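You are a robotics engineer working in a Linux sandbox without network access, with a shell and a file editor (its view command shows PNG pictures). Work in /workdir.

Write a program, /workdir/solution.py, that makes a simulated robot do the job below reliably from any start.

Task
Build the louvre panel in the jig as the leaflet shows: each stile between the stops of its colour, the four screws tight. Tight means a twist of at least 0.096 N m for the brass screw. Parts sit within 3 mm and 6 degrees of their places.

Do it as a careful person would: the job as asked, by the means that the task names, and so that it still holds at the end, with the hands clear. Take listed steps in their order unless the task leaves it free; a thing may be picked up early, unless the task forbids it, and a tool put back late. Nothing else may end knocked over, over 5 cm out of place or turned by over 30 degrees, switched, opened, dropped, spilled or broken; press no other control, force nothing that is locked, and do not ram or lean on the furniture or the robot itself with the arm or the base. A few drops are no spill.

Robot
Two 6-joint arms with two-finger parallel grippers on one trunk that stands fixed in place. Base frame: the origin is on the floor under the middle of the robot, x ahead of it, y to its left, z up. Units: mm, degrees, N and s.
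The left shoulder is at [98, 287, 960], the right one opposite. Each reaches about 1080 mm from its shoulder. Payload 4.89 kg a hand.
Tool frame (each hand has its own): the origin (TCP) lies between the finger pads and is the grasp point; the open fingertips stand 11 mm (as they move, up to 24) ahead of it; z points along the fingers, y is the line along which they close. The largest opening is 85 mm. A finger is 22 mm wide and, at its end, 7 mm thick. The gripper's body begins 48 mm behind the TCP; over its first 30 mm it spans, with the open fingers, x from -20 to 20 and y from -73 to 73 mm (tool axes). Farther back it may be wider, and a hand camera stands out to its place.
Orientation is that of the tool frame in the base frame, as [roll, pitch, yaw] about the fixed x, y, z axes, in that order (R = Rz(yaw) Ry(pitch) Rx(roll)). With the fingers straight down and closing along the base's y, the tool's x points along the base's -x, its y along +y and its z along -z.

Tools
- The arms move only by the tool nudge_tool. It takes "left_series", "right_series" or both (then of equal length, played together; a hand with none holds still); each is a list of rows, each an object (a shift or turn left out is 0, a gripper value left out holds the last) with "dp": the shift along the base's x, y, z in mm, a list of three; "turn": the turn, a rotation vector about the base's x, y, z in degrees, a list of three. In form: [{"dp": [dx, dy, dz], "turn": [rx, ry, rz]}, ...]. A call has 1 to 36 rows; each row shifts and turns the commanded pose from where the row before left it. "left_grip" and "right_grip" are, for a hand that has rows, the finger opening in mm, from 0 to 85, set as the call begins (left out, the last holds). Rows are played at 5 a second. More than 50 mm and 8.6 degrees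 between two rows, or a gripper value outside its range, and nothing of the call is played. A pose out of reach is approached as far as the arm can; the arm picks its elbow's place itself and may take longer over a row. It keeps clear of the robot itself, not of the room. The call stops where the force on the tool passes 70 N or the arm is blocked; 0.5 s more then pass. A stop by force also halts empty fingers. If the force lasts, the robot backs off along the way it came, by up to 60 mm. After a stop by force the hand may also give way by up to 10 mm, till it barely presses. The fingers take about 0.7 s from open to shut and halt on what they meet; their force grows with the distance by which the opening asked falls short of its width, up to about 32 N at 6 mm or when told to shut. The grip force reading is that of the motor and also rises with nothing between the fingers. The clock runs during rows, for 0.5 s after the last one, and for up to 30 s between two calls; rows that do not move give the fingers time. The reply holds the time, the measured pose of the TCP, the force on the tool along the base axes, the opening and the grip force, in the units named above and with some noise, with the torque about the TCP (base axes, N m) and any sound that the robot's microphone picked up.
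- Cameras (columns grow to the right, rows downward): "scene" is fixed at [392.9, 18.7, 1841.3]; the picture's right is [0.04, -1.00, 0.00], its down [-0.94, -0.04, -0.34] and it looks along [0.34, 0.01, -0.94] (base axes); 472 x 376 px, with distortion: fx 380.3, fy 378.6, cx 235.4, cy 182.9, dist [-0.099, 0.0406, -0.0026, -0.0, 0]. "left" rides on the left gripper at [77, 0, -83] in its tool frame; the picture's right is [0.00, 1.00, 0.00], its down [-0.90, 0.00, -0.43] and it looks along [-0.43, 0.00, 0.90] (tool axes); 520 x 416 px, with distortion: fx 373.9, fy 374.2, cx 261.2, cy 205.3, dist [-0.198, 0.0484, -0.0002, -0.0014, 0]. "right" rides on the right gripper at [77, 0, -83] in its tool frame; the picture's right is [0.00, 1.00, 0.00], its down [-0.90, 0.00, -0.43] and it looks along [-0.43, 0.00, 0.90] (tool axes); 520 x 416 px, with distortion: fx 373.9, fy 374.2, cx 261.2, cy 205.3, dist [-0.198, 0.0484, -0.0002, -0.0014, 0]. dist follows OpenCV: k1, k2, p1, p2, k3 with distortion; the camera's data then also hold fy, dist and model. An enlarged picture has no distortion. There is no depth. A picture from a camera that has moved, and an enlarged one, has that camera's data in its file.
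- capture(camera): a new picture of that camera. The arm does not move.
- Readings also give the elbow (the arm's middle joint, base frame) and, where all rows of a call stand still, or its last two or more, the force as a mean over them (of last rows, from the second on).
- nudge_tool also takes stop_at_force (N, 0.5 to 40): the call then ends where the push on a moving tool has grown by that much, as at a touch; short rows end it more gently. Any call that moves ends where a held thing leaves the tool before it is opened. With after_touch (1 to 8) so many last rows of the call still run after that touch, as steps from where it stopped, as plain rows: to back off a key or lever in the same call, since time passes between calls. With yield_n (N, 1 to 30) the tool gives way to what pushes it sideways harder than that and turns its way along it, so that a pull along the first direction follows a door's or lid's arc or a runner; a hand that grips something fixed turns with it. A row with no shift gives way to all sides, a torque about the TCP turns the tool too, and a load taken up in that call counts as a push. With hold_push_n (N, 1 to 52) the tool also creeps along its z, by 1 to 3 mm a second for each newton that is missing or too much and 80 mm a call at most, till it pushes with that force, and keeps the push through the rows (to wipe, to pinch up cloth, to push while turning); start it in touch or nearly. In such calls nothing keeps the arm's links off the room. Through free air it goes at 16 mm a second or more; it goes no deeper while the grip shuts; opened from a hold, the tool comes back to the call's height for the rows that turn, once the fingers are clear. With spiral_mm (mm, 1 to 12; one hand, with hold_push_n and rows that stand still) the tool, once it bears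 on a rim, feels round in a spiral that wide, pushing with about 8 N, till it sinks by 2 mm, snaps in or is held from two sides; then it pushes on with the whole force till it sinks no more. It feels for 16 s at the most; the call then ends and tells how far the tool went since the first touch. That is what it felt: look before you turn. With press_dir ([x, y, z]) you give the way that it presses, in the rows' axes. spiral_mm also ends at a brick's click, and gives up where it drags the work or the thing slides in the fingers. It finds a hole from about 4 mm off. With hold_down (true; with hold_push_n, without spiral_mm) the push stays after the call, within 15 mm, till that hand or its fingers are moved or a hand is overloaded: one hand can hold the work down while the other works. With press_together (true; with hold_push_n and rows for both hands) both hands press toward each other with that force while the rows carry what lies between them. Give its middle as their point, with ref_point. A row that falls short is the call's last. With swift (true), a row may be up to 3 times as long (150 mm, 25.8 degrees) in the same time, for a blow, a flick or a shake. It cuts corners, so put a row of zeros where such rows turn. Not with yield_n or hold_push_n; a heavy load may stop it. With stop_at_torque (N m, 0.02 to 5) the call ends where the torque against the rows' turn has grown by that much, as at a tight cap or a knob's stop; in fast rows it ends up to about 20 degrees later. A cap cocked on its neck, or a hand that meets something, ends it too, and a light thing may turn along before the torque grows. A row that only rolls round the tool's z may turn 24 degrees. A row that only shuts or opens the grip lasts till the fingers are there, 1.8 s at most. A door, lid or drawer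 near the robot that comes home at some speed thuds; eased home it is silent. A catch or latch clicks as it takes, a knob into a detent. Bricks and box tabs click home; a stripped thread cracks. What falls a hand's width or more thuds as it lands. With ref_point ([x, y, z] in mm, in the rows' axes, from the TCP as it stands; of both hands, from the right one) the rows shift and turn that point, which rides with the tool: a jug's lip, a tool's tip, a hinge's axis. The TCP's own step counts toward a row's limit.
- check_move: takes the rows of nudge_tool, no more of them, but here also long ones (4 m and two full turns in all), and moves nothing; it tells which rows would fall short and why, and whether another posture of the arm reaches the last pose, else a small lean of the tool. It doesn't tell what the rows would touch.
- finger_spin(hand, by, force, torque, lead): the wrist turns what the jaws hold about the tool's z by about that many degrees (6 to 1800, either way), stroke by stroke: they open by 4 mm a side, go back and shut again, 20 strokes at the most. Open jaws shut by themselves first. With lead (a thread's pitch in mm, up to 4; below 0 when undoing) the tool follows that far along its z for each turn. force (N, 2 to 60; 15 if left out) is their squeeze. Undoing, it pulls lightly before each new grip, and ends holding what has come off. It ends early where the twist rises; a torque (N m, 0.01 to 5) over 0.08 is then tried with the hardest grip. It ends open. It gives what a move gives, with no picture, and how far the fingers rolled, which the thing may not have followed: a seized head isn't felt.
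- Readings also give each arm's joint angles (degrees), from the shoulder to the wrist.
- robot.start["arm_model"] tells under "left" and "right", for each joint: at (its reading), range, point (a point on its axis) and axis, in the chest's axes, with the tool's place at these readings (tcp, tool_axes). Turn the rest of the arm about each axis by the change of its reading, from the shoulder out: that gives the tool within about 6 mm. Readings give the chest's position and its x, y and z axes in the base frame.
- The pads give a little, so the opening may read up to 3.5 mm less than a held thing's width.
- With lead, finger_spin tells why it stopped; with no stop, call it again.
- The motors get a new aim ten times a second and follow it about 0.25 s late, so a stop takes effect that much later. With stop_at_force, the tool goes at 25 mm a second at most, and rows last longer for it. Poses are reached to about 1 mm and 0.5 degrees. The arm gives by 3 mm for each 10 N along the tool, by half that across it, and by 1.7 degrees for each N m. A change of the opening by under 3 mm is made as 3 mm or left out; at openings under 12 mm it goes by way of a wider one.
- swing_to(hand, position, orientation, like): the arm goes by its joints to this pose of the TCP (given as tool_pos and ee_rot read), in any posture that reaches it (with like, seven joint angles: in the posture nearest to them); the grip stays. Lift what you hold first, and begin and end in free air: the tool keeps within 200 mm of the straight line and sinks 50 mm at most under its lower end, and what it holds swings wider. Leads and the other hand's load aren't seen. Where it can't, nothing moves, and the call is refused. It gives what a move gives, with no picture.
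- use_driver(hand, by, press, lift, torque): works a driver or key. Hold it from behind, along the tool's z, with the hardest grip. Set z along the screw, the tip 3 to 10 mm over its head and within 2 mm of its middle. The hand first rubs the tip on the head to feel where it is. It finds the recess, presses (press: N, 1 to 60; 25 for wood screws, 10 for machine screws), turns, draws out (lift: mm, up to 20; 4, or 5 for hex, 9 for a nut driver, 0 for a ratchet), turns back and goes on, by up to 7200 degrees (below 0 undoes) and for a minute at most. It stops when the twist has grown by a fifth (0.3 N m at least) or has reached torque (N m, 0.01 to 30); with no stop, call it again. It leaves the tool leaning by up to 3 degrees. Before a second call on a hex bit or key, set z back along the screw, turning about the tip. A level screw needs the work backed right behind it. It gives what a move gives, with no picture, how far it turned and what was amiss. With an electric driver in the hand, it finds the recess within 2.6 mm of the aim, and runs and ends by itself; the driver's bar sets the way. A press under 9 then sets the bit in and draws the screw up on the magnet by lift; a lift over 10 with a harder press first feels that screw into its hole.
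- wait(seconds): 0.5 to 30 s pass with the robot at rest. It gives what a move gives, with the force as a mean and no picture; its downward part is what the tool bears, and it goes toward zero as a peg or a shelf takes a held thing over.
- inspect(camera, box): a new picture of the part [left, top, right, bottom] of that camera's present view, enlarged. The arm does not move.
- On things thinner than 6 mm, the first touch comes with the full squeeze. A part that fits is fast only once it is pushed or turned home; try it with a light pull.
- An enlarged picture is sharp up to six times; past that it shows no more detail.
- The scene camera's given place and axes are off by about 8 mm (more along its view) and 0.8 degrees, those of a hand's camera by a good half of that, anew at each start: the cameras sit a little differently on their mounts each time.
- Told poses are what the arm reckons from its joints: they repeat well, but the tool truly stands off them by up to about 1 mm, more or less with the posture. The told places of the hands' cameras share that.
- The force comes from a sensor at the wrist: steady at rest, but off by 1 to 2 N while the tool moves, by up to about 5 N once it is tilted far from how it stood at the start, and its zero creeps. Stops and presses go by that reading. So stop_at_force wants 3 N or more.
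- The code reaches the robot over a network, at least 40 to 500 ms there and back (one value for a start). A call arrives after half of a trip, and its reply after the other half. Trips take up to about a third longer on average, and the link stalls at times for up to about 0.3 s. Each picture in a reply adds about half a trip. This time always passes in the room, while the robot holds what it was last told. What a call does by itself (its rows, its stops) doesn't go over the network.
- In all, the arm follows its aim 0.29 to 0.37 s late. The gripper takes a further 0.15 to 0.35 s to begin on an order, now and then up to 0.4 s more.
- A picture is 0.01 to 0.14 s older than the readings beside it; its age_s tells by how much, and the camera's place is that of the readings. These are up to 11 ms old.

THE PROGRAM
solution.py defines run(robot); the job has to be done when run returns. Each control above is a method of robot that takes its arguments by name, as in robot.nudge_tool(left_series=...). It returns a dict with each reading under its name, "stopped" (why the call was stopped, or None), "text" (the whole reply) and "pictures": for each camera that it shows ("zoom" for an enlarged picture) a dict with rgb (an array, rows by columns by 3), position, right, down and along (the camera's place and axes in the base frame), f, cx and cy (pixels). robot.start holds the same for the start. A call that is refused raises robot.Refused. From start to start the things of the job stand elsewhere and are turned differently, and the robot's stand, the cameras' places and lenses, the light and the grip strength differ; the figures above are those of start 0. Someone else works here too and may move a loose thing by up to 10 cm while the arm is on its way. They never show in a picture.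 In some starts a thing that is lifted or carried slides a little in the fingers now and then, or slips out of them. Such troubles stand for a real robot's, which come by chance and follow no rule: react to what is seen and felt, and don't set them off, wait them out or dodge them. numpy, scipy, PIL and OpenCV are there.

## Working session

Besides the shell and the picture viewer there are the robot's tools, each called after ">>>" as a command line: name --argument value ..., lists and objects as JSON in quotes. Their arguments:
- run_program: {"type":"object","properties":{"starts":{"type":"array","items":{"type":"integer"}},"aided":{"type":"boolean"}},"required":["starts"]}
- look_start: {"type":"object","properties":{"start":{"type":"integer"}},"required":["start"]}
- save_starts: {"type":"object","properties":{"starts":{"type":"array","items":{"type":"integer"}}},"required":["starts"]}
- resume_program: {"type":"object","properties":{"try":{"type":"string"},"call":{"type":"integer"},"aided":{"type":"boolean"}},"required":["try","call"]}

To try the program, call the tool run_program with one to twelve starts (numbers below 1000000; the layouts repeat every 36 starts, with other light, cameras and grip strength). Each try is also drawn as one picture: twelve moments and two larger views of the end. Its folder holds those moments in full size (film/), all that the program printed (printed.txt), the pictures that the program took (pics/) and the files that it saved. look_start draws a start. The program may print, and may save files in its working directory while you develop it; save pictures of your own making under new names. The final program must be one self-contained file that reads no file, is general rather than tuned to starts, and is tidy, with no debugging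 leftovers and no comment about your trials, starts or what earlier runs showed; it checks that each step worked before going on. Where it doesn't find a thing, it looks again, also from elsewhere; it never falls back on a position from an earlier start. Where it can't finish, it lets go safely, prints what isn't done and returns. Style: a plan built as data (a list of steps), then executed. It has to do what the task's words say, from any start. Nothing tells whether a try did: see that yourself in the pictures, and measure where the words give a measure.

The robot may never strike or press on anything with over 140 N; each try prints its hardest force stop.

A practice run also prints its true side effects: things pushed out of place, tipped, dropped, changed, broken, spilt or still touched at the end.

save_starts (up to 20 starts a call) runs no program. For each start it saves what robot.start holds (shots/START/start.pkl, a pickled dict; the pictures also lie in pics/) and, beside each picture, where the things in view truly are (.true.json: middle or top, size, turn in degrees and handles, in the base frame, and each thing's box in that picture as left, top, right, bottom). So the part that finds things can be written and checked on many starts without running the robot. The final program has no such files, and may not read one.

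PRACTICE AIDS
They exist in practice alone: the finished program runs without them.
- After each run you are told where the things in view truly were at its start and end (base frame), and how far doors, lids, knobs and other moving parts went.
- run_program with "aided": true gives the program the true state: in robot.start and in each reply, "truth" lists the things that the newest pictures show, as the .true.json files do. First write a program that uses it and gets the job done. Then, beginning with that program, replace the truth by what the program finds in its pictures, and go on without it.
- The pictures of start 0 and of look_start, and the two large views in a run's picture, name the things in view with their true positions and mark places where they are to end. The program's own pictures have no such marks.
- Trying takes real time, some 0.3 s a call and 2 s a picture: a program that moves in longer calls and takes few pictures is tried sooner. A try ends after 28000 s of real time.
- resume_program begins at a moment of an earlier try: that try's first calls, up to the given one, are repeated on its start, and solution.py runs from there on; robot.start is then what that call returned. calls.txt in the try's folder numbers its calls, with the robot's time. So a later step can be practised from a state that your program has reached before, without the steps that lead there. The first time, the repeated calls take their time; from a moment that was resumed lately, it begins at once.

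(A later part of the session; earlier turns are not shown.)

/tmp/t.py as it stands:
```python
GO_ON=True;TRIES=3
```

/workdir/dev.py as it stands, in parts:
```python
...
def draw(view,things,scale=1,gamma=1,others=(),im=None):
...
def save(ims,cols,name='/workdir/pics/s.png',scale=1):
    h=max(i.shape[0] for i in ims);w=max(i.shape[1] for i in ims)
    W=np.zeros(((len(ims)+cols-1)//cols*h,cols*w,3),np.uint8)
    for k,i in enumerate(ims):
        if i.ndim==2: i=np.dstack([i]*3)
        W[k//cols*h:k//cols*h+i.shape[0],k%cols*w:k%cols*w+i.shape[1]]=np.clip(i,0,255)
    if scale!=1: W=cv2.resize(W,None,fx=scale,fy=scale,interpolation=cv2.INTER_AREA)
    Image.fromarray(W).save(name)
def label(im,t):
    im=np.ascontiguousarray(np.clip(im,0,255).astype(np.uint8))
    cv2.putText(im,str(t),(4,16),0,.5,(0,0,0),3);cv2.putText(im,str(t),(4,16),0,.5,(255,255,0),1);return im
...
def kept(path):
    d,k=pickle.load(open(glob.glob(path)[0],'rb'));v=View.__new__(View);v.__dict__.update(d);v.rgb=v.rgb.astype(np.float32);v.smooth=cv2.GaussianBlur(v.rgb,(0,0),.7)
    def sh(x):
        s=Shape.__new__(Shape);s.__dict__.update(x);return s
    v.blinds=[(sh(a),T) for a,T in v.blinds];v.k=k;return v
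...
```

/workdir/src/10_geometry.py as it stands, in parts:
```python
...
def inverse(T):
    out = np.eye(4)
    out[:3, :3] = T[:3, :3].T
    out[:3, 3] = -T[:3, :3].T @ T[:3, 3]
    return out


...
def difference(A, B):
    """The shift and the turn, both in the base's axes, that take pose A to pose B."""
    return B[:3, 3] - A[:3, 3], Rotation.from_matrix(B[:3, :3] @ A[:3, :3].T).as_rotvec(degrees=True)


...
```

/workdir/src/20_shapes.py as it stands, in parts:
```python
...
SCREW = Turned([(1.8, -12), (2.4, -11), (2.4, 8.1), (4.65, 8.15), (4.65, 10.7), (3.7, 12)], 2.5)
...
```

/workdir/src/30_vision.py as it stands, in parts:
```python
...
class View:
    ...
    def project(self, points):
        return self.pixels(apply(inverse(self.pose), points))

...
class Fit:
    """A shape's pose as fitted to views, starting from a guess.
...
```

```bash
cd /workdir && cat src/70_screws* src/80_driver* src/90_plan* devlib.py r.sh mk.sh
```

```text
# ---------------------------------------------------------------- screws
# The left hand stands each screw in its hole, holding it by the head.

SCREWS = [f"screw {k}" for k in range(1, 5)]
BEAD_TOP = PLATE + 44
STARTED, DRIVEN = BEAD_TOP + 3, BEAD_TOP - 8  # the height of a screw's middle, stood in its hole and tight
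SCREW_SPOTS = [(120, 230), (150, 420), (-40, 260), (-40, 450), (220, 120), (0, 0), (-60, -200)]  # where to look for loose ones


def head_grasp(lean):
    """The tool's pose in a standing screw's frame, with the head just inside the pads' ends."""
    return shift(z=10) @ turn(y=-lean) @ FINGERS_DOWN @ shift(-3, 0, 4.5 - fingertip(9))


def lying_grasp(yaw, tilt):
    """The tool's pose in a lying screw's frame, with the pads' lowest corner on the bench.

    At yaw 0 or 180 the pads meet the sides of the head; at 90 or 270 they meet the screw's two ends."""
    x, height, width = (9.9, 4.65, 9.0) if yaw % 180 == 0 else (0.0, 3.4, 24.0)
    sin, cos = abs(np.sin(np.radians(tilt))), np.cos(np.radians(tilt))
    inset = np.clip(0.35 * height / max(sin, 0.01), height / (sin + cos), 11)
    depth = (height - inset * sin) / cos
    anchor = turn(y=-83) @ shift(x, 0, height - 3.4) @ turn(z=yaw) @ turn(y=-tilt)
    return anchor @ FINGERS_DOWN @ shift(np.sign(tilt) * (inset - 11), 0, depth - fingertip(width))


def facing(point, z, turns):
    """Upright poses over a point, turned by these angles from the left arm's heading."""
    return [flat(*point[:2], z, heading("left", point) + yaw) for yaw in turns]


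def look_down_at(shop, point, far):
    return shop.left.look_at(point, far, heading("left", point), 10)


def standing_screws(shop):
    world = shop.world
    if shop.tries or "screw block" not in world.poses:
        shop.survey_supplies()
    if "screw block" not in world.poses:
        return []
    view = shop.left.look_at(apply(world.poses["screw block"], (0, 0, 15)), 220, tilt=20)
    keep("block", view)  # dev
    if not world.refit("screw block", [view], (4, 4, 0, 0, 0, 2)):
        raise Trouble("the screw block is not where it was")
    fits = [Fit(SCREW, world.poses["screw block"] @ shift(x, 0, 16), [view], (1.5, 1.5, 0, 1, 1, 0), world.things())
            for x in (-75, -25, 25, 75)]
    note("standing", np.array([fit.share for fit in fits]))  # dev
    return [facing(fit.pose[:3, 3], BENCH + 16, [0])[0] for fit in fits if fit.share > 0.6]


def screw_lying_near(shop, point):
    """The pose of the screw that lies within a few cm of a point, from close by; None if there is none."""
    kind, others = KINDS["screw"], shop.world.things(skip=("bench", "leaflet", "wall", "tools"))
    view = look_down_at(shop, point, 170)
    keep("lying", view)  # dev
    fits = [kind.fit(T, [view], others) for score, T in kind.guesses([view], point, (35, 35), 2, others) if score > 0.3]
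    best = max(fits, key=lambda fit: fit.share, default=None)
    note("lying", *([best.share, best.pose] if best else []))  # dev
    return best.pose if best and best.share > 0.8 else None


def lying_screw(shop):
    kind, others = KINDS["screw"], shop.world.things(skip=("bench", "wall", "tools"))
    for x, y in SCREW_SPOTS:
        view, = shop.overview(shop.left, [(x, y)], 300)
        guesses = [T for score, T in kind.guesses([view], shop.spot(x, y), (220, 220), 6, others) if score > 0.35]
        fits = sorted((kind.fit(T, [view], others) for T in guesses), key=lambda fit: -fit.share)
        note("loose", *[np.r_[fit.share, fit.pose[:2, 3].round()] for fit in fits])  # dev
        for fit in fits[:3]:
            T = screw_lying_near(shop, fit.pose[:3, 3]) if fit.share > 0.75 else None
            if T is not None:
                return T
    raise Trouble("no screw is to be seen")


def handy_rests(shop):
    """Free places on the bench where a screw would lie with its head toward the left arm."""
    spots = [shop.spot(x, y) for x in range(-120, 81, 40) for y in range(200, 481, 40)]
    rests = np.array([facing(spot, BENCH, [180])[0] @ KINDS["screw"].rest for spot in spots])
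    room = gaps_to(rests[:, None, :3, 3], np.zeros(1), shop.world.things(skip=("bench",)))
    prices = shop.left.price(rests @ lying_grasp(0, -60), 19.0, ("bench",), 30.0) + 0.1 * np.maximum(60 - room, 0)
    return list(rests[np.argsort(prices)[:4]])


def lay_handy(shop, name):
    """Lays a screw that cannot be taken by its head where it can."""
    hand, rests = shop.left, handy_rests(shop)
    options = [(abs(tilt) / 10 + extra, width, lying_grasp(yaw, tilt)) for tilt in range(-48, 49, 8)
               for width, yaws, extra in ((9.0, (0, 180), 0), (24.0, (90, 270), 3)) for yaw in yaws]
    take(hand, name, choose_grasp(hand, name, options, rests, 30.0), (0, 1.5, 1.5, 5, 0, 0), 30.0, touch=True)
    set_down(hand, rests)


def pick_screw(shop, name, seats):
    hand, world = shop.left, shop.world
    for other in set(SCREWS) - shop.seated:
        world.drop(other)
    standing = standing_screws(shop) if shop.block_in_use or shop.tries else []
    shop.block_in_use = len(standing) > 1
    if standing:
        world.put(name, SCREW, standing[0])
        options = [(abs(lean - 15) / 8 + abs(yaw) / 30, 9.0, turn(z=yaw) @ head_grasp(lean))
                   for lean in (10, 16, 22, 28, 33, 37) for yaw in (0, -25, 25, -50, 50)]
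        return take(hand, name, choose_grasp(hand, name, options, seats, 30.0), (2, 2, 0, 1, 1, 0), 30.0)
    T = lying_screw(shop)
    for _ in range(2):
        world.put(name, SCREW, T)
        options = [((60 - tilt) / 4, 9.0, lying_grasp(0, -tilt)) for tilt in (60, 56, 52, 48)]
        choice = choose_grasp(hand, name, options, seats, 30.0)
        if choice is not None:
            return take(hand, name, choice, (0, 1.5, 1.5, 5, 0, 0), 30.0, touch=True)
        lay_handy(shop, name)
        T = screw_lying_near(shop, world.poses.pop(name)[:3, 3])
        if T is None:
            break
    raise Trouble("the screw does not lie where it can be taken")


def find_hole(shop, side, end):
    hand = shop.left
    point = apply(hand.jig, (95 * side, HOLE_X * end, 44))
    view = look_down_at(shop, point, 160)
    keep("hole", view)  # dev
    fit = Fit(HOLE, shift(*point), [view], (3, 3, 0, 0, 0, 0))
    note("hole", fit.share, fit.pose[:3, 3], fit.pose[:3, 3] - point)  # dev
    if fit.share < 0.7:
        raise Trouble("the screw hole is not to be seen")
    return fit.pose[:3, 3]


def fit_screw(shop, name, side, end):
    hand, world = shop.left, shop.world
    shop.park(shop.right)
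    hole = find_hole(shop, side, end)
    seats = facing(hole, STARTED, range(-45, 46, 15))
    if hand.held != name:
        pick_screw(shop, name, seats)
    seat = seats[best_seat(hand, [above(seat, 1) for seat in seats], 30.0)]
    hand.travel(above(seat, 21) @ inverse(hand.load[1]))
    for dx, dy in ((0, 0), (0, 0), (1, 0), (-1, 0), (0, 1), (0, -1), (1, 1), (-1, -1), (1, -1), (-1, 1)):
        check_load(hand, hand.look(), (1.5, 0.5, 1.5, 3, 10, 0))
        goal = seat @ shift(dx, dy) @ inverse(hand.load[1])
        hand.settle(above(goal, 14))
        met = hand.slide((0, 0, -14), 4.0, 1.0)
        short = hand.pose[2, 3] - goal[2, 3]
        note("screw down", dx, dy, met, hand.force, np.r_[difference(goal, hand.pose)])  # dev
        if short < 2.5:
            break
        hand.line(above(hand.aim, 21 - short), 6)
    else:
        raise Trouble("the screw does not enter its hole")
    leave(hand, 30.0)
    world.put(name, SCREW, seat)
    view = hand.look()
    keep("stood", view)  # dev
    if not world.refit(name, [view], (1.5, 1.5, 0.5, 2, 2, 0)):
        world.drop(name)
        raise Trouble("the screw does not stand in its hole")
    world.put(name, SCREW, facing(world.poses[name][:3, 3], STARTED, [0])[0])
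    shop.seated.add(name)


# ---------------------------------------------------------------- the electric driver
# It runs while it is pushed onto a screw, until its clutch clicks. The left hand holds it at a slant, to reach the far screws.

DRIVER_SLACK = (4, 1, 6, 1, 8, 1)
AIM_OFFSETS = [(0, 0, 0), (0, 0, 0), (1, 0, 0), (-1, 0, 0), (0, 1, 0), (0, -1, 0)]  # try by try


def driver_seats(shop, name):
    """The driver's poses with its tip on a screw's head."""
    head = apply(shop.world.poses[name], (0, 0, 12))
    return facing(head, head[2] + BIT, [yaw + flip for yaw in range(-45, 46, 15) for flip in (0, 180)])


def pick_driver(shop):
    hand, world = shop.left, shop.world
    if shop.tries or "driver" not in world.poses:
        shop.survey_supplies()
    if "driver" not in world.poses:
        raise Trouble("the electric driver is not to be seen")
    T = world.poses["driver"]
    view = hand.look_at(apply(T, (0, 0, -30)), 200, heading("left", T[:3, 3]), 35)
    keep("pre driver", view, T=T)  # dev
    if not world.refit("driver", [view], (4, 4, 0.5, 0.5, 0.5, 4)):
        raise Trouble("the electric driver is not where it was")
    options = [(abs(lean - 46) / 4, 42.0, turn(z=flip) @ shift(z=-24) @ turn(y=-lean) @ FINGERS_DOWN)
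               for flip in (0, 180) for lean in (42, 46, 50, 54)]
    seats = [above(seat, 2) for seat in driver_seats(shop, SCREWS[0])]
    take(hand, "driver", choose_grasp(hand, "driver", options, seats, 50.0), (2, 2, 0.3, 0.3, 0.3, 2), 50.0)
    shop.driver_home = above(hand.pose @ hand.load[1], -50)
    hand.line(above(hand.aim, 36), 12)


def sight_screw(shop, name):
    """The way from the bit's tip to the screw's head, as the right camera sees the two from two sides."""
    left, world = shop.left, shop.world
    screw, driver = world.poses[name], left.pose @ left.load[1]
    views = [shop.right.look_at(apply(screw, (0, 0, 22)), 200, yaw, 50, (0, -15, 15)) for yaw in (25, 95)]
    [keep("sight", view, T=driver, screw=screw) for view in views]  # dev
    tip = Fit(TIP, driver @ shift(z=-BIT), views, (4, 4, 3, 1, 1, 0))
    head = Fit(SCREW, screw, views, (2.5, 2.5, 2.5, 1, 1, 0), world.things(skip=(name,)))
    note("sight", tip.share, (inverse(driver) @ tip.pose)[:3, 3], tip.spread, head.share, difference(screw, head.pose)[0])  # dev
    if min(tip.share, head.share) < 0.5:
        raise Trouble("the bit and the screw are not to be seen")
    return apply(head.pose, (0, 0, 12)) - tip.pose[:3, 3]


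def hold_bead(shop, name):
    """Sets the right hand's shut fingertips on the bead, beside a screw and the driver."""
    hand = shop.right
    x, y, _ = apply(inverse(hand.jig), shop.world.poses[name][:3, 3])
    options = [(abs(apart - 60) / 10 + abs(lean - 40) / 8 + abs(yaw - 90) / 15,
                hand.jig @ flat(90 * np.sign(x), y - apart, 44, yaw) @ turn(z=flip) @ grasp_pose(0, 0, 0, tilt, 0))
               for apart in (50, 80) if y - apart > -128 for lean in (24, 32, 40, 50, 60) for yaw in range(30, 121, 15)
               for flip, tilt in ((0, lean), (180, -lean))]
    costs, poses = (np.array(part) for part in zip(*options))
    room = hand.room(shift(z=25) @ poses, 0.0)
    costs += hand.price(shift(z=6) @ poses, 0.0, rise=20.0) + np.maximum(22 - room, 0) + NO_WAY * (room < 8)
    note("hold", costs.min(), room[costs.argmin()], poses[costs.argmin()])  # dev
    if costs.min() < NO_WAY:
        hand.travel(above(poses[costs.argmin()], 20), 0.0)
        if not hand.slide((0, 0, -16), 5.0):
            hand.slide((0, 0, -9), 4.0, 1.0)
        hand.line(above(hand.aim, -1))
        note("holding", hand.force, np.r_[difference(poses[costs.argmin()], hand.pose)])  # dev


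def withdraw(shop, name, idle):
    """Draws the bit out. It clings to the screw, so the twist is taken off it and the other hand holds the work down."""
    hand = shop.left
    try:
        hold_bead(shop, name)
    finally:
        hand.rest()
        for _ in range(3):
            twist = hand.torque[2] - idle
            note("twist", twist, hand.force, hand.torque, hand.pose)  # dev
            if abs(twist) < 0.08:
                break
            hand.play([moved(hand.aim, dr=(0, 0, np.round(9 * twist) / 2))] * 2)
        hand.line(above(hand.aim, 14), 2)
        hand.line(above(hand.aim, 18), 9)
        hand.aim = hand.pose
        note("out", hand.force, hand.pose, hand.reply["right_ft_force"])  # dev
    shop.right.line(above(shop.right.aim, 20), 10)
    shop.park(shop.right)


def tighten(shop, name):
    hand, world = shop.left, shop.world
    shop.park(shop.right)
    if hand.held != "driver":
        pick_driver(shop)
    way = best_seat(hand, [above(seat, 2) for seat in driver_seats(shop, name)], 20.0)
    hand.travel(above(driver_seats(shop, name)[way], 22) @ inverse(hand.load[1]))
    check_load(hand, hand.look(), DRIVER_SLACK)
    hand.settle(above(driver_seats(shop, name)[way], 16) @ inverse(hand.load[1]))
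    goal = moved(hand.pose, sight_screw(shop, name) + AIM_OFFSETS[shop.tries % len(AIM_OFFSETS)])
    hand.line(above(goal, 6), 6)
    hand.settle(above(goal, 6))
    hand.slide((0, 0, -10), 4.0, 1.0)
    idle, height, tight = hand.torque[2], np.inf, False
    while height - hand.pose[2, 3] > 1.0 and not tight:
        height = hand.pose[2, 3]
        hand.play([hand.aim] * 15, hold_push_n=10, press_dir=[0, 0, -1])
        tight = "click" in str(hand.reply.get("heard")) or abs(hand.torque[2] - idle) > 0.25
        note("drive", hand.force, hand.torque, np.r_[difference(goal, hand.pose)], hand.gap)  # dev
    sunk = apply(hand.pose @ hand.load[1], (0, 0, -BIT))[2] - 10
    world.poses[name][2, 3] = np.clip(sunk, DRIVEN, STARTED)
    note("SUNK", name, tight, sunk)  # dev
    withdraw(shop, name, idle)
    if not tight or sunk > DRIVEN + 3:
        raise Trouble("the screw has not been driven home")


def put_driver_back(shop):
    hand = shop.left
    if hand.held != "driver":
        return
    guess = flat(*shop.driver_home[:2, 3], BENCH + 70, 0)
    view = hand.look_at(guess[:3, 3], 230, heading("left", guess[:3, 3]), 45)
    keep("socket", view)  # dev
    socket = Fit(SOCKET, guess, [view], (6, 6, 0, 0, 0, 0))
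    note("socket", socket.share, socket.pose[:3, 3] - guess[:3, 3])  # dev
    if socket.share < 0.7:
        raise Trouble("the driver's place is not to be seen")
    home = flat(*socket.pose[:2, 3], BENCH + 226.5, yaw_of(shop.driver_home))
    hand.travel(above(home, 85) @ inverse(hand.load[1]))
    check_load(hand, hand.look(), DRIVER_SLACK)
    goal = home @ inverse(hand.load[1])
    hand.settle(above(goal, 75))
    if not lower(hand, goal, [(2, 0), (-2, 0), (0, 2), (0, -2)]):
        hand.line(above(hand.aim, 85 + goal[2, 3] - hand.pose[2, 3]), 10)
        raise Trouble("the driver does not go into its place")
    leave(hand, 70.0)


# ---------------------------------------------------------------- the plan

def park_hands(shop):
    shop.park(shop.left)
    shop.park(shop.right)


PLAN = [
    ("find the jig", Shop.set_up),
    ("find the slats, screws and tools", Shop.survey_supplies),
    ("clear the jig", clear_jig),
    ("lay the red stile", fit_woodwork, "red stile", stile_seats, -1),
    ("lay the blue stile", fit_woodwork, "blue stile", stile_seats, 1),
    ("fit the left rail", fit_woodwork, "rail 1", rail_seats, 1),
    ("fit the right rail", fit_woodwork, "rail 2", rail_seats, -1),
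    *((f"slide in {name}", fit_slat, name, y, 15 if y > -80 else 9) for name, y in zip(SLATS, range(80, -81, -32))),
    ("lay the far bead", fit_woodwork, "bead 1", bead_seats, 1),
    ("lay the near bead", fit_woodwork, "bead 2", bead_seats, -1),
    *((f"stand {name} in its hole", fit_screw, name, *corner) for name, corner in zip(SCREWS, itertools.product((1, -1), (-1, 1)))),
    *((f"tighten {name}", tighten, name) for name in SCREWS),
    ("put the driver back", put_driver_back),
    ("clear the hands", park_hands),
]
TRIES = 6


def recover(shop):
    """After a trouble: notices what has slipped out of a hand."""
    for hand in (shop.left, shop.right):
        hand.rest()
        if hand.held and hand.gap < 2.5:
            print(f"The {hand.held} has slipped out of the {hand.side} hand.")
            hand.held = hand.load = None


def attempt(shop, title, action, *details):
    """Does a step, trying again after a trouble. Tells whether it is done."""
    for shop.tries in range(TRIES):
        try:
            action(shop, *details)
            return True
        except (Trouble, shop.robot.Refused) as trouble:
            print(f"{title}: {trouble}")
            note("TROUBLE", title, trouble, shop.left.reply["stopped"], shop.right.reply["stopped"])  # dev
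            recover(shop)
    return False


def run(robot):
    shop = Shop(robot)
    for number, step in enumerate(PLAN):
        if not attempt(shop, *step):
            print("Not done: " + "; ".join(title for title, *_ in PLAN[number:]))
            return
    print("The panel is built.")


import pickle,time,traceback,os
np.set_printoptions(precision=2,suppress=True,linewidth=200)
CALLS=[0];CLOCK=[0];LOG=[]
class Spy:
    def __init__(s,r): s._r=r;s.start=r.start;s.Refused=r.Refused;s.truth=r.start.get('truth')
    def __getattr__(s,n):
        f=getattr(s._r,n)
        def g(**k):
            r=f(**k);CALLS[0]+=1;CLOCK[0]=r.get('clock',CLOCK[0])
            if r.get('truth'): s.truth=r['truth']
            for key in r:
                if 'sound' in key or 'heard' in key: note('SOUND',r[key])
            if r.get('stopped') and 'stop_at_force' not in k: note('STOP',n,r['stopped'])
            return r
        return g
def note(*a):
    print('[%d %.0f]'%(CALLS[0],CLOCK[0]),*[pp(x) for x in a])
def pp(x):
    if isinstance(x,np.ndarray) and x.shape==(4,4): return '<%s r%s>'%(x[:3,3].round(1),Rotation.from_matrix(x[:3,:3]).as_euler('xyz',degrees=True).round(1))
    if isinstance(x,(float,np.floating)): return '%.2f'%x
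    return x
def keep(tag,view,**k):
    v=View.__new__(View);v.__dict__.update(view.__dict__);v.rgb=np.clip(view.rgb,0,255).astype(np.uint8);v.smooth=None
    v.blinds=[(s.__dict__,T) for s,T in view.blinds]
    pickle.dump((v.__dict__,k),open('v%04d_%s.pkl'%(CALLS[0],tag.replace(' ','_')),'wb'))
def named(s):
    for k,v in [*globals().items(),*(('STILE["%s"]'%k,v) for k,v in STILE.items())]:
        if v is s: return k
    return s.__dict__
def unnamed(v):
    if isinstance(v,str): return eval(v)
    s=Shape.__new__(Shape);s.__dict__.update(v);return s
def checkpoint(job,tag):
    d=dict(calls=CALLS[0],poses=job.world.poses,shapes={k:named(v) for k,v in job.world.shapes.items()},
        hands={h.side:dict(mount=h.mount,tint=h.tint,aim=h.aim,jig=h.jig,held=h.held,pose=h.pose,gap=h.gap,load=h.load and (named(h.load[0]),h.load[1])) for h in(job.left,job.right)},
        job={k:v for k,v in job.__dict__.items() if k not in('robot','world','left','right')})
    pickle.dump(d,open('ck_%s.pkl'%tag,'wb'))
def restore(job,path):
    d=pickle.load(open(path,'rb'));CALLS[0]=d['calls'];job.world.poses=d['poses']
    for k,v in d['shapes'].items(): job.world.shapes[k]=unnamed(v)
    for h in(job.left,job.right):
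        h.__dict__.update(d['hands'][h.side])
        if h.load: h.load=unnamed(h.load[0]),h.load[1]
    job.__dict__.update(d['job'])
def run(robot):
    shop=Shop(Spy(robot));first=0;t0=time.process_time()
    if RESUME: restore(shop,RESUME[0]);first=RESUME[1]
    try:
        for number,step in list(enumerate(PLAN))[first:LAST]:
            if number in SKIP: continue
            ok=attempt(shop,*step)
            if not ok:
                note('FAILED',number,step[0])
                if not GO_ON or number<5 or shop.left.held or shop.right.held: break
                shop.world.drop(step[2] if len(step)>2 else '')
            shop.right.rest();checkpoint(shop,'%02d'%(number+1));note('DONE',number,step[0],'tries',shop.tries,'cpu',time.process_time()-t0)
        else: note('ALL DONE')
    except Exception: traceback.print_exc(file=__import__('sys').stdout)
    print(' '*3000)
RESUME=None;LAST=99;SKIP=();GO_ON=False
#!/bin/sh
# r.sh RUN STEP [extra python]: dev build that resumes RUN before plan step STEP; prints the call number. r.sh - : full dev build
cd /workdir
if [ "$1" = "-" ]; then echo "$2" > /tmp/t.py; else
f=$(ls /workdir/runs/$1*/ck_$(printf %02d $2).pkl | tail -1)
printf "RESUME=('$f',$2)\n$3\n" > /tmp/t.py
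python3 -c "import pickle;print('$f',pickle.load(open('$f','rb'))['calls'])"; fi
./mk.sh /tmp/t.py
#!/bin/sh
# usage: mk.sh [dev files]; with no argument builds the final program (lines ending in "# dev" dropped)
cd /workdir
if [ $# -eq 0 ]; then cat src/*.py | grep -v '# dev$' > solution.py; else cat src/*.py devlib.py "$@" > solution.py; fi
python3 -c "import ast;ast.parse(open('/workdir/solution.py').read())"
```

```bash
cd /workdir && cat w.sh l.sh p.sh ed.py dev.py; ls runs | tail -20; ./w.sh 028_start21 140 175 '' 220; echo; ./w.sh 029_start17 440 520 '' 220
```

```text
#!/bin/sh
# w.sh RUN FROM TO [pattern] [width]: log lines between two call numbers
sed 's/  */ /g;s/\[ /[/g' /workdir/runs/$1*/printed.txt | awk -F'[][ ]' -v a=$2 -v b=$3 '/^\[/ && $2>=a && $2<=b' | grep -E "${4:-.}" | cut -c1-${5:-170}
#!/bin/sh
# l.sh RUN PATTERN [width]: filtered log
for d in $(ls -d /workdir/runs/$1*); do echo "== $(basename $d)"; sed 's/  */ /g;s/\[ /[/g' $d/printed.txt | grep -E "$2" | cut -c1-${3:-140}; done
#!/bin/sh
# print the latest (or given) run's log
d=$(ls -d /workdir/runs/${1:-}* | tail -1); sed 's/  */ /g' $d/printed.txt | cut -c1-${W:-220} | grep -v '^ *$' | tail -${2:-60}
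def sub(f,a,b,n=1):
    import glob
    f=glob.glob('/workdir/src/%s*'%f)[0]
    s=open(f).read();assert s.count(a)>=1,(f,a);open(f,'w').write(s.replace(a,b) if n==0 else s.replace(a,b,n))
def cut(f,a,b,new):
    "replace from a up to (not including) b"
    import glob
    f=glob.glob('/workdir/src/%s*'%f)[0]
    s=open(f).read();i=s.index(a);j=s.index(b,i) if b else len(s);open(f,'w').write(s[:i]+new+s[j:])
import glob,pickle,os,sys,time,json
for f in sorted(glob.glob('/workdir/src/[0-4]*.py')): exec(compile(open(f).read(),f,'exec'))
from PIL import Image
np.set_printoptions(precision=2,suppress=True,linewidth=200)
def draw(view,things,scale=1,gamma=1,others=(),im=None):
    if im is None:
        im=cv2.resize((255*np.clip(view.rgb/255,0,1)**gamma).astype(np.uint8),None,fx=scale,fy=scale,interpolation=cv2.INTER_CUBIC)
    for shape,T in things:
        m,h=shape.pieces(apply(inverse(T),view.pose[:3,3]));m=apply(T,m);h=h@T[:3,:3].T
        if not len(m): continue
        k=view.sees(m,[o for o in others if o[1] is not T],shape)
        for a,b in zip(view.project((m-.5*h)[k]),view.project((m+.5*h)[k])):
            cv2.line(im,tuple(np.round(((a+.5)*scale-.5)*16).astype(int)),tuple(np.round(((b+.5)*scale-.5)*16).astype(int)),(0,255,255),1,cv2.LINE_AA,4)
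    return im
def save(ims,cols,name='/workdir/pics/s.png',scale=1):
    h=max(i.shape[0] for i in ims);w=max(i.shape[1] for i in ims)
    W=np.zeros(((len(ims)+cols-1)//cols*h,cols*w,3),np.uint8)
    for k,i in enumerate(ims):
        if i.ndim==2: i=np.dstack([i]*3)
        W[k//cols*h:k//cols*h+i.shape[0],k%cols*w:k%cols*w+i.shape[1]]=np.clip(i,0,255)
    if scale!=1: W=cv2.resize(W,None,fx=scale,fy=scale,interpolation=cv2.INTER_AREA)
    Image.fromarray(W).save(name)
def label(im,t):
    im=np.ascontiguousarray(np.clip(im,0,255).astype(np.uint8))
    cv2.putText(im,str(t),(4,16),0,.5,(0,0,0),3);cv2.putText(im,str(t),(4,16),0,.5,(255,255,0),1);return im
def edge_offsets(shape,pairs,width=2.5):
    "pairs: (view,T,others). per-edge offset perpendicular to the edge, in the shape's frame"
    A={};
    for v,T,o in pairs:
        t=Trace(v,shape,T,o,6)
        if not len(t.points): continue
        J=slopes(lambda d:t.predict(T@shift(*d)),3);f,w=t.match(np.zeros(len(J)),width)
        for e,j,a,b in zip(t.owners,J,f,w): A.setdefault(e,[]).append((*j,a,b))
    out={}
    for e,r in sorted(A.items()):
        r=np.array(r);J=r[:,:3];d=np.zeros(3)
        for c in(4,2,1,1):
            w=r[:,4]/(1+((r[:,3]-J@d)/c)**2)
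            N=J.T@(J*w[:,None])+np.eye(3)*2;d=np.linalg.solve(N,J.T@(w*r[:,3]))
        out[e]=(d,len(r),w.mean())
    return out
def param_fit(build,p0,T0,stations,others=(),iters=4,free=(1,1,1,.01,.01,1),cam=(.5,.5,.5,.08,.08,.08),width=3):
    "stations: list of lists of views sharing one camera pose"
    names=list(p0);p=np.array([p0[k] for k in names],float);n=len(p);T=T0.copy();ns=len(stations)
    dc=np.zeros((ns,6));base=[[v.pose.copy() for v in st] for st in stations]
    for it in range(iters):
        S=build(**dict(zip(names,p)));E=S.edges
        dE=[(build(**dict(zip(names,p+d*.05))).edges-E)/.05 for d in np.eye(n)]
        rows=[];F=[];W=[]
        for k,st in enumerate(stations):
            for v,b in zip(st,base[k]):
                v.pose=nudged(b,dc[k]);t=Trace(v,S,T,others,8)
                if not len(t.points): continue
                a,bb=E[t.owners,0],E[t.owners,1];fr=(np.sum((t.points-a)*(bb-a),1)/np.sum((bb-a)**2,1))[:,None]
                Jo=slopes(lambda d:t.predict(nudged(T,d)),6);Jc=slopes(lambda d:t.predict(T,nudged(v.pose,d)),6)
                J=np.zeros((len(Jo),n+6+6*ns));J[:,n:n+6]=Jo;J[:,n+6+6*k:n+12+6*k]=Jc
                for i,e in enumerate(dE): J[:,i]=np.sum(Jo[:,:3]*(e[t.owners,0]*(1-fr)+e[t.owners,1]*fr),1)
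                f,w=t.match(np.zeros(len(J)),width if it<2 else 1.5);rows.append(J);F.append(f);W.append(w)
        J=np.vstack(rows);F=np.concatenate(F);W=np.concatenate(W);sig=np.r_[np.full(n,2.),free,np.tile(cam,ns)];d=np.zeros(len(sig));cur=np.r_[np.zeros(n+6),dc.ravel()]
        for c in(3,2,1,1):
            w=W/(1+((F-J@d)/c)**2);N=J.T@(J*w[:,None])+np.diag(sig**-2);d=np.linalg.solve(N,J.T@(w*F)-cur/sig**2)
        p+=d[:n];T=nudged(T,d[n:n+6]);dc+=d[n+6:].reshape(ns,6)
    sd=np.sqrt(np.diag(np.linalg.inv(N)))
    print(' '.join('%s=%.2f(%.2f)'%x for x in zip(names,p,sd)),'| pose',T[:3,3],round(yaw_of(T),2),'res',np.median(abs(F-J@d)).round(2))
    return dict(zip(names,p)),T
def load(run):
    D=pickle.load(open(glob.glob('/workdir/runs/%s*/d.pkl'%run)[0] if not os.path.exists(run) else run,'rb'))
    return {d['side'][0]+d['tag']:d for d in D}
def mkview(d,mount=np.eye(4),tint=(1,1,1)):
    return View(d['pic'],d['gap'],mount,tint)
RUNS={0:'009_start0',**{s:'010_start%d'%s for s in(9,21,22,24,32,33)}}
def setup(s):
    D=load(RUNS[s]);C=pickle.load(open('/workdir/cal.pkl','rb'));V={}
    for h in'rl':
        m,J=C[s,h];t=tint_from(mkview(D[h+'c0'],m),J)
        V.update({k:mkview(d,m,t) for k,d in D.items() if k[0]==h})
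    return D,V,C[s,'r'][1]
def kept(path):
    d,k=pickle.load(open(glob.glob(path)[0],'rb'));v=View.__new__(View);v.__dict__.update(d);v.rgb=v.rgb.astype(np.float32);v.smooth=cv2.GaussianBlur(v.rgb,(0,0),.7)
    def sh(x):
        s=Shape.__new__(Shape);s.__dict__.update(x);return s
    v.blinds=[(sh(a),T) for a,T in v.blinds];v.k=k;return v
def note(*a): print(*a)
def keep(*a,**k): pass
def pic(path):
    path=glob.glob(path)[0];j=json.load(open(path[:-4]+'.json'));j['rgb']=np.array(Image.open(path).convert('RGB'));return j
def ck(path): return pickle.load(open(glob.glob(path)[0],'rb'))
014_start0
015_start0
016_start0
017_start0
018_start0
019_start0
020_start0
021_start0
022_start0
023_start0
024_start0
025_start0
026_start0
027_start0
028_start21
028_start32
029_start17
029_start22
029_start25
029_start33
[140 257] DONE 5 fit the left rail tries 0 cpu 14.19
[143 262] refit rail 2 0.98 0.87 <[764.1 -657.2 757.3] r[-0.1 0.1 0.5]> [-0.25 0.07 -0.38 -0. -0.01 0.13]
[143 262] grasp rail 2 0.00 30.00 40.00 <[-0. 0. 16.7] r[180. 0. 180.]>
[146 267] refit rail 2 0.91 0.87 <[764.4 -657.2 757.9] r[0. -0. 0.5]> [0.38 0.01 -0.11 0. -0.05 0.06]
[151 276] gripped 30.10 [-0.07 -0.05 0.94] [0.26 0.02 0.1 0.1 0.3 -0.15]
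[154 282] STOP nudge_tool stopped in row 8 (right hand): the held thing left the tool; the commanded pose is now the measured one
[154 282] TROUBLE fit the right rail the right hand was held up on its way None stopped in row 8 (right hand): the held thing left the tool; the commanded pose is now the measured one
[165 296] found bead 1 <[913.4 -426.1 753.9] r[-0. -3.8 -0.1]>
[165 296] found bead 2 <[832.1 -500.2 754.7] r[-0.1 0.2 1.4]>
[165 296] TROUBLE fit the right rail the rail 2 is not to be seen None None

[440 881] pushed True [0.37 0.86 -2.93] [-0.3 0.2 -0.4]
[445 891] refit blue stile 0.98 0.92 <[868.8 -49.9 770.3] r[0. -0. 89.9]> [0.13 0.33 0.32 0.03 0.02 -0.07]
[445 891] refit red stile 0.81 0.66 <[688.2 -49.4 770.4] r[-0. 0. -89.9]> [0.07 0.34 0.43 0.01 0. 0.05]
[445 891] refit slat 6 0.67 0.65 <[778.5 -129.1 770.5] r[44.8 0.1 -0.1]> [0. 0.52 -0.5 -0.17 0.06 0.07]
[445 891] MISS slat 6 [0. 0.42 -0.42 0. 0.61 -0.58]
[446 893] DONE 12 slide in slat 6 tries 0 cpu 20.12
[449 898] refit bead 1 0.89 0.71 <[814.1 -447.3 753.9] r[0.2 -0. 174.9]> [-0.41 0.61 0.03 -0.15 0.05 0.02]
[449 898] grasp bead 1 1.55 30.00 40.00 <[-0. 0. 20.6] r[180. 0. 180.]>
[452 903] refit bead 1 1.00 1.00 <[814. -448. 754.1] r[-0.2 -0. -5.1]> [-0.12 -0.7 0.19 -0.01 -0.06 -0.03]
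[454 909] gripped 30.00 [0.11 0.82 -0.24] [0.29 -0.18 -0.53 -0.07 0.24 0.29]
[456 912] STOP nudge_tool stopped in row 3 (right hand): the held thing left the tool; the commanded pose is now the measured one
[456 912] TROUBLE lay the far bead the bead 1 did not come up None stopped in row 3 (right hand): the held thing left the tool; the commanded pose is now the measured one
[467 929] found bead 1 <[814. -449.9 753.4] r[-0. 0.1 174.1]>
[467 929] found bead 2 <[845.5 -396.3 753.5] r[0. 0.1 176.3]>
[470 935] refit bead 1 0.90 0.72 <[814.2 -449.5 753.9] r[0.2 -0.2 174.1]> [0.23 0.38 0.47 -0.17 0.27 0. ]
[470 935] grasp bead 1 1.55 30.00 40.00 <[-0. 0. 20.6] r[180. 0. 180.]>
[473 941] refit bead 1 1.00 1.00 <[813.7 -450.1 754.3] r[-0.2 0. -5.9]> [-0.52 -0.63 0.4 -0.02 -0.16 -0.03]
[478 950] gripped 30.00 [-0.14 0.67 0.04] [0.58 -0.25 -0.47 0.01 0.28 0.01]
[483 959] load 30.00 0.97 0.97 [0.19 -0. -1.16 0.13 0.01 -0.03]
[486 968] down None True [-0.4 0.9 0.5] [-0.16 -0.06 0.02] [0.28 0.2 -0.29 0.21 0.03 -0.07]
[488 972] against [-1. 1.5 -0.7] [-0.32 -0.1 1.61 0.31 0.03 0.03]
[489 974] down None True [-0.7 1. 0.1] [-0.15 -0.09 0.07] [0. 0.1 -0.09 0.21 0.03 0.03]
[494 982] refit bead 1 1.00 1.00 <[868.7 -49.3 791.8] r[0.1 -0. 89.9]> [0.24 0.45 -0.12 -0.17 0.07 -0.06]
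[494 982] MISS bead 1 [-0.13 0.52 -0.26 -0.05 0.52 -0.16]
[495 984] DONE 13 lay the far bead tries 1 cpu 21.86
[498 989] refit bead 2 0.85 0.84 <[845.3 -395.9 754.1] r[-0. -0.1 176.3]> [-0.14 0.41 0.61 0.04 0.21 0.04]
[498 989] grasp bead 2 1.55 30.00 40.00 <[0. -0. 20.6] r[180. 0. -0.]>
[501 995] refit bead 2 0.97 0.96 <[845.1 -396.4 754.2] r[-0. -0. 176.3]> [-0.25 -0.57 0.13 -0.01 -0.09 -0.03]
[504 1002] gripped 30.00 [-0.2 0.81 0.19] [0.29 0.03 -0.19 -0.19 0.18 0.12]
[507 1009] STOP nudge_tool stopped in row 14 (right hand): the held thing left the tool; the commanded pose is now the measured one
[507 1009] TROUBLE lay the near bead the right hand was held up on its way None stopped in row 14 (right hand): the held thing left the tool; the commanded pose is now the measured one
[518 1025] TROUBLE lay the near bead the bead 2 is not to be seen None None
```

```bash
cd /workdir && ls runs/029_start17 | head -30; sed -n '150,158p' runs/028_start21/calls.txt | cut -c1-400; grep -n "left the tool" runs/*/calls.txt | cut -c1-300 | head; cat th.py | head -40
```

```text
calls.txt
ck_01.pkl
ck_02.pkl
ck_03.pkl
ck_04.pkl
ck_05.pkl
ck_06.pkl
ck_07.pkl
ck_08.pkl
ck_09.pkl
ck_10.pkl
ck_11.pkl
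ck_12.pkl
ck_13.pkl
ck_14.pkl
ck_15.pkl
ck_16.pkl
ck_17.pkl
ck_18.pkl
ck_19.pkl
film
film.png
pics
printed.txt
solution.py
v0050_survey.pkl
v0064_survey.pkl
v0068_pre_red_stile.pkl
v0071_hover_red_stile.pkl
v0079_load_red_stile.pkl
150 274.4 s nudge_tool
151 276.4 s nudge_tool
152 277.8 s nudge_tool
153 279.1 s nudge_tool
154 281.6 s nudge_tool
155 282.8 s wait
156 283.9 s wait
157 287.5 s nudge_tool
158 288.7 s wait
import glob,pickle
for f in sorted(glob.glob('/workdir/src/*.py')): exec(compile(open(f).read(),f,'exec'))
exec(open('/workdir/devlib.py').read())
class R:
    start={f'{s}_{k}':v for s in('left','right') for k,v in dict(tool_pos=[500,0,1000],ee_rot=[180,0,180],finger_gap=85,ft_force=[0,0,0],torque=[0,0,0]).items()}
def fake(shop):
    for r in(shop.left,shop.right):
        def play(poses,grip=None,r=r,**k):
            r.aim=r.pose=poses[-1]
            if grip is not None: r.gap=grip
            return False
        r.play=play;r.look=lambda r=r:print('   look',r.side,pp(r.pose),joints_for(r.side,r.pose)[0].round())
def shifted(path,dx,dy):
  shop=Shop(R());restore(shop,path);fake(shop)
  S=shift(dx,dy)
  for k in shop.world.poses:
    if k!='bench': shop.world.poses[k]=S@shop.world.poses[k]
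  for h in(shop.left,shop.right): h.jig=S@h.jig
  return shop
import copy
for dx,dy in((0,0),(50,-150),(50,0),(0,-150)):
  shop=shifted('/workdir/runs/025_start0/ck_19.pkl',dx,dy);L=shop.left;r=shop.right;print('==',dx,dy)
  options = [(abs(lean - 46) / 4, 42.0, turn(z=flip) @ shift(z=-24) @ turn(y=-lean) @ FINGERS_DOWN) for flip in (0, 180) for lean in (42, 46, 50, 54)]
  T=shop.world.poses['driver'];L.look_at(apply(T, (0, 0, -30)), 200, heading("left", T[:3, 3]), 35)
  w,o,g=choose_grasp(L,'driver',options,[above(seat, 2) for seat in driver_seats(shop, SCREWS[0])],50.)
  L.travel(above(T@g,50),o);L.load=DRIVER,inverse(g);L.held='driver';L.gap=42;shop.world.drop('driver');L.line(above(L.aim,36))
  for name in SCREWS:
   try:
    shop.park(r)
    way=best_seat(L,[above(seat,2) for seat in driver_seats(shop,name)],20.)
    L.travel(above(driver_seats(shop,name)[way],16)@inverse(L.load[1]))
    [r.look_at(apply(shop.world.poses[name], (0, 0, 22)), 200, yaw, 50, (0, -15, 15)) for yaw in (25, 95)]
    L.line(above(L.aim,-28));print('   room',r.room([r.pose]))
    hold_bead(shop,name);r.line(above(r.aim,24));shop.park(r);L.line(above(L.aim,32))
   except Trouble as t: print(t)
  guess=flat(*T[:2,3],810,0);L.look_at(guess[:3, 3], 230, heading("left", guess[:3, 3]), 45);L.travel(above(T@g,85))
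```

```bash
cd /workdir && nproc; ls runs/029_start17/pics | wc -l; tail -2 runs/029_start17/calls.txt; awk '{print $4}' runs/029_start17/calls.txt | sort | uniq -c; ./w.sh 029_start17 520 800 '' 200 | grep -v found | head -120
```

```text
2
272
736 1347.8 s wait
737 1348.1 s capture
    133 capture
    420 nudge_tool
    184 wait
[529 1043] TROUBLE lay the near bead the bead 2 is not to be seen None None
[531 1046] FAILED 14 lay the near bead
[532 1048] DONE 14 lay the near bead tries 2 cpu 23.92
[536 1057] hole 0.51 [873.43 -120.48 796. ] [0.98 0.58 0. ]
[536 1057] TROUBLE stand screw 1 in its hole the screw hole is not to be seen None None
[540 1061] hole 0.57 [873.47 -120.43 796. ] [1.02 0.63 0. ]
[540 1061] TROUBLE stand screw 1 in its hole the screw hole is not to be seen None None
[544 1065] hole 0.55 [873.59 -120.43 796. ] [1.13 0.63 0. ]
[544 1065] TROUBLE stand screw 1 in its hole the screw hole is not to be seen None None
[546 1068] FAILED 15 stand screw 1 in its hole
[547 1069] DONE 15 stand screw 1 in its hole tries 2 cpu 24.08
[550 1073] hole 1.00 [873.78 19.74 796. ] [1.06 0.8 0. ]
[553 1077] refit screw block 0.99 0.96 <[923.7 220.7 740. ] r[-0. 0. 96.3]> [0.25 0.44 0. -0. -0. -0. ]
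[553 1077] standing [0.35 0.7 0.69 0.21]
[553 1077] grasp screw 2 1.04 9.00 19.00 <[-2.6 0. 29.9] r[180. 16. 180.]>
[556 1080] refit screw 2 0.68 0.64 <[926.2 196.2 756. ] r[0. -0. -14.5]> [-0.33 0.27 0. 0. -0.02 0. ]
[559 1086] gripped 8.80 [-0.06 -1.53 0.44] [0.36 -0.23 -0.03 -0.05 -0.18 -0. ]
[564 1094] load 8.80 0.90 0.84 [1.4 -4.08 -3.8 0.98 -0.39 0.03]
[566 1100] screw down 0 0 True [-0.7 -1. 1. ] [0.49 0.08 5.49 -0.07 -0.15 0.24]
[569 1102] load 8.80 0.95 0.91 [-0.15 0.11 0.12 0.93 0.52 0. ]
[571 1108] screw down 0 0 True [-1. -1.8 2.7] [0.05 -0.15 5.54 -0.08 0.04 0.24]
[574 1110] load 8.80 0.93 0.82 [-0.07 0.05 0.08 -0.26 0.51 -0. ]
[576 1115] screw down 1 0 True [-0.2 -1.7 1.7] [0.16 -0. 5.31 -0.04 -0.04 0.26]
[579 1118] load 8.80 0.95 0.91 [-0.06 0.14 0.06 0.46 0.2 0. ]
[581 1123] screw down -1 0 True [-0.3 -2.2 2.3] [0.16 -0.12 5.63 -0.05 0.3 0.17]
[584 1126] load 8.80 0.92 0.84 [-0.05 0.12 0.13 0.17 -0.46 -0. ]
[588 1133] screw down 0 1 True [0. -1.6 2. ] [0.57 -0.67 5.76 0.12 -0.16 0.17]
[591 1136] load 8.80 0.94 0.81 [-0.09 0.15 0.17 0.25 0.52 0. ]
[594 1142] screw down 0 -1 True [0.7 -2.2 1.5] [0.07 -0.41 4.97 0.24 -0.19 0.23]
[597 1145] load 8.80 0.95 0.91 [1.23 -3.39 0.47 -16.56 -6.07 -0.02]
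[600 1152] screw down 1 1 True [0.2 -1.4 1.1] [-0.35 0.4 3.15 -0.12 -0.17 -0.18]
[603 1154] load 8.80 0.91 0.84 [0.05 -0.73 -9.31 7.34 2.6 0.02]
[606 1161] screw down -1 -1 False [-0.1 -1.5 0.1] [-0.1 0.21 -0.07 0.05 -0.09 -0.15]
[610 1166] refit screw 2 0.31 0.31 <[874.7 20.2 799. ] r[-0.2 -0.1 -71.2]> [0.87 0.48 -0.01 -0.12 0.2 -0. ]
[610 1166] TROUBLE stand screw 2 in its hole the screw does not stand in its hole None None
[615 1172] hole 1.00 [873.57 19.67 796. ] [0.85 0.73 -0. ]
[624 1185] tool block 0.84 <[729.2 443.6 740. ] r[0. -0. 9.6]>
[627 1191] refit screw block 0.99 0.97 <[923.9 221.1 740. ] r[-0. 0. 96.3]> [0.41 0.78 0. -0. -0. -0.02]
[627 1191] standing [0.35 0.34 0.79 0.19]
[627 1191] grasp screw 2 2.13 9.00 19.00 <[-0.5 -0.2 30.1] r[180. 10. -155.]>
[630 1195] refit screw 2 0.82 0.81 <[920.9 245.7 756. ] r[0. -0. -11.4]> [-0.24 -0.27 -0. 0.01 -0.01 -0. ]
[632 1200] gripped 8.80 [-0.08 -1.32 1.23] [0.35 0.24 -0.3 0.25 0.17 -0.22]
[637 1207] load 8.80 0.88 0.72 [2.32 -1.83 -1.3 -8.23 -7.58 -0.1 ]
[639 1211] screw down 0 0 True [0.1 -1.7 0.8] [0.28 0.9 13.81 -0.21 -0.07 -0.07]
[642 1214] load 8.80 0.93 0.90 [-0.16 0.02 -0.37 1.38 0.84 -0.01]
[646 1219] screw down 0 0 True [-0.4 -1. 2.4] [0.08 0.86 13.56 -0.05 0.02 -0.07]
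[649 1222] load 8.80 0.84 0.69 [2.95 -3.35 -5.11 -4.84 -4.35 -0.02]
[653 1229] screw down 1 0 True [0.3 -2. 0.8] [-3.97 2.28 8.24 -2.51 -2.48 -0.12]
[656 1232] load 8.80 1.00 1.00 [7.42 -8.27 -12.86 -13.15 -11.42 -0.26]
[660 1240] screw down -1 0 True [0.6 -1.4 1.1] [-9.05 5.53 -5.54 -15.03 -13.55 -0.41]
[664 1244] refit screw 2 0.31 0.27 <[873.7 19.6 799. ] r[-0.2 -0. -71.2]> [0.15 -0.07 0.02 -0.08 0.14 -0. ]
[664 1244] TROUBLE stand screw 2 in its hole the screw does not stand in its hole None None
[669 1251] hole 1.00 [873.61 19.76 796. ] [0.89 0.82 -0. ]
[678 1264] tool block 0.86 <[729.1 443.4 740. ] r[0. 0. 9.6]>
[681 1270] refit screw block 0.99 0.97 <[923.8 220.9 740. ] r[-0. 0. 96.3]> [0.34 0.65 0. -0. -0. 0.04]
[681 1270] standing [0.36 0.42 0.24 0.32]
[684 1274] loose [0.96 950. 19. ]
[687 1278] lying 0.78 <[950.9 18.9 743.3] r[-1.9 83. -150. ]>
[690 1283] loose [0.99 926. 391. ]
[693 1287] lying 1.00 <[926.5 391.3 743.2] r[-4.9 83. 135. ]>
[693 1287] grasp screw 2 100.00
[693 1287] grasp screw 2 16.06 24.00 34.00 <[-21.8 -0.6 2.7] r[96.9 -1. 97.9]>
[696 1292] refit screw 2 0.94 0.80 <[926.3 392. 743.3] r[-4.9 83. 135. ]> [-0.26 0.7 0.08 -0.01 0.01 -0.09]
[700 1300] gripped 24.40 [1.26 -0.6 1.09] [-0.32 -0.16 -0.02 0.09 0.09 -0.23]
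[703 1305] STOP nudge_tool stopped in row 9 (left hand): the held thing left the tool; the commanded pose is now the measured one
[703 1305] TROUBLE stand screw 2 in its hole the left hand was held up on its way stopped in row 9 (left hand): the held thing left the tool; the commanded pose is now the measured one None
[705 1307] FAILED 16 stand screw 2 in its hole
[706 1308] DONE 16 stand screw 2 in its hole tries 2 cpu 31.72
[709 1314] hole 0.50 [682.17 -120.05 796. ] [-0.28 0.65 -0. ]
[709 1314] TROUBLE stand screw 3 in its hole the screw hole is not to be seen None None
[713 1318] hole 0.50 [682.16 -120.08 796. ] [-0.29 0.63 -0. ]
[713 1318] TROUBLE stand screw 3 in its hole the screw hole is not to be seen None None
[717 1323] hole 0.42 [682.08 -120.16 796. ] [-0.38 0.54 -0. ]
[717 1323] TROUBLE stand screw 3 in its hole the screw hole is not to be seen None None
[719 1326] FAILED 17 stand screw 3 in its hole
[720 1327] DONE 17 stand screw 3 in its hole tries 2 cpu 31.89
[723 1330] hole 0.50 [681.74 19.63 796. ] [-0.98 0.34 -0. ]
[723 1330] TROUBLE stand screw 4 in its hole the screw hole is not to be seen None None
[727 1334] hole 0.42 [681.93 19.45 796. ] [-0.79 0.15 -0. ]
[727 1334] TROUBLE stand screw 4 in its hole the screw hole is not to be seen None None
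[731 1339] hole 0.42 [681.89 19.5 796. ] [-0.83 0.21 -0. ]
[731 1339] TROUBLE stand screw 4 in its hole the screw hole is not to be seen None None
[733 1342] FAILED 18 stand screw 4 in its hole
[734 1343] DONE 18 stand screw 4 in its hole tries 2 cpu 32.07
[737 1348] refit driver 1.00 1.00 <[770.1 449.3 966.6] r[0.1 0. 8.7]> [-0.46 0.09 -0. 0.16 0.01 -0.57]
```

```bash
cd /workdir && cat > /tmp/a.py <<'E'
from dev import *
ims=[]
for n in ('0564','0637'):
    v=kept('runs/029_start17/v%s_load*'%n);T0=v.blinds[1][1];v.blinds=v.blinds[:1]
    for T,t in((T0,'guess'),(v.k['T'],'fit')):
        im=draw(v,[(SCREW,T)],5,0.7);c=(v.project(T0[:3,3])*5).astype(int)
        ims.append(label(im[c[1]-200:c[1]+200,c[0]-160:c[0]+160],n+t))
    for sl in((1.5,.5,1.5,3,10,0),(.4,.5,3,3,10,0)):
        f=Fit(SCREW,T0,[v],sl);print(n,f.share,f.support,(inverse(v.tool)@f.pose)[:3,3],np.r_[difference(T0,f.pose)])
save(ims,4)
E
PYTHONPATH=. python3 /tmp/a.py
```

```text
Traceback (most recent call last):
  File "/tmp/a.py", line 1, in <module>
    from dev import *
  File "/workdir/dev.py", line 2, in <module>
    for f in sorted(glob.glob('/workdir/src/[0-4]*.py')): exec(compile(open(f).read(),f,'exec'))
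                                                          ~~~~^^^^^^^^^^^^^^^^^^^^^^^^^^^^^^^^^^
  File "/workdir/src/00_head.py", line 5, in <module>
    import cv2
ModuleNotFoundError: No module named 'cv2'
```

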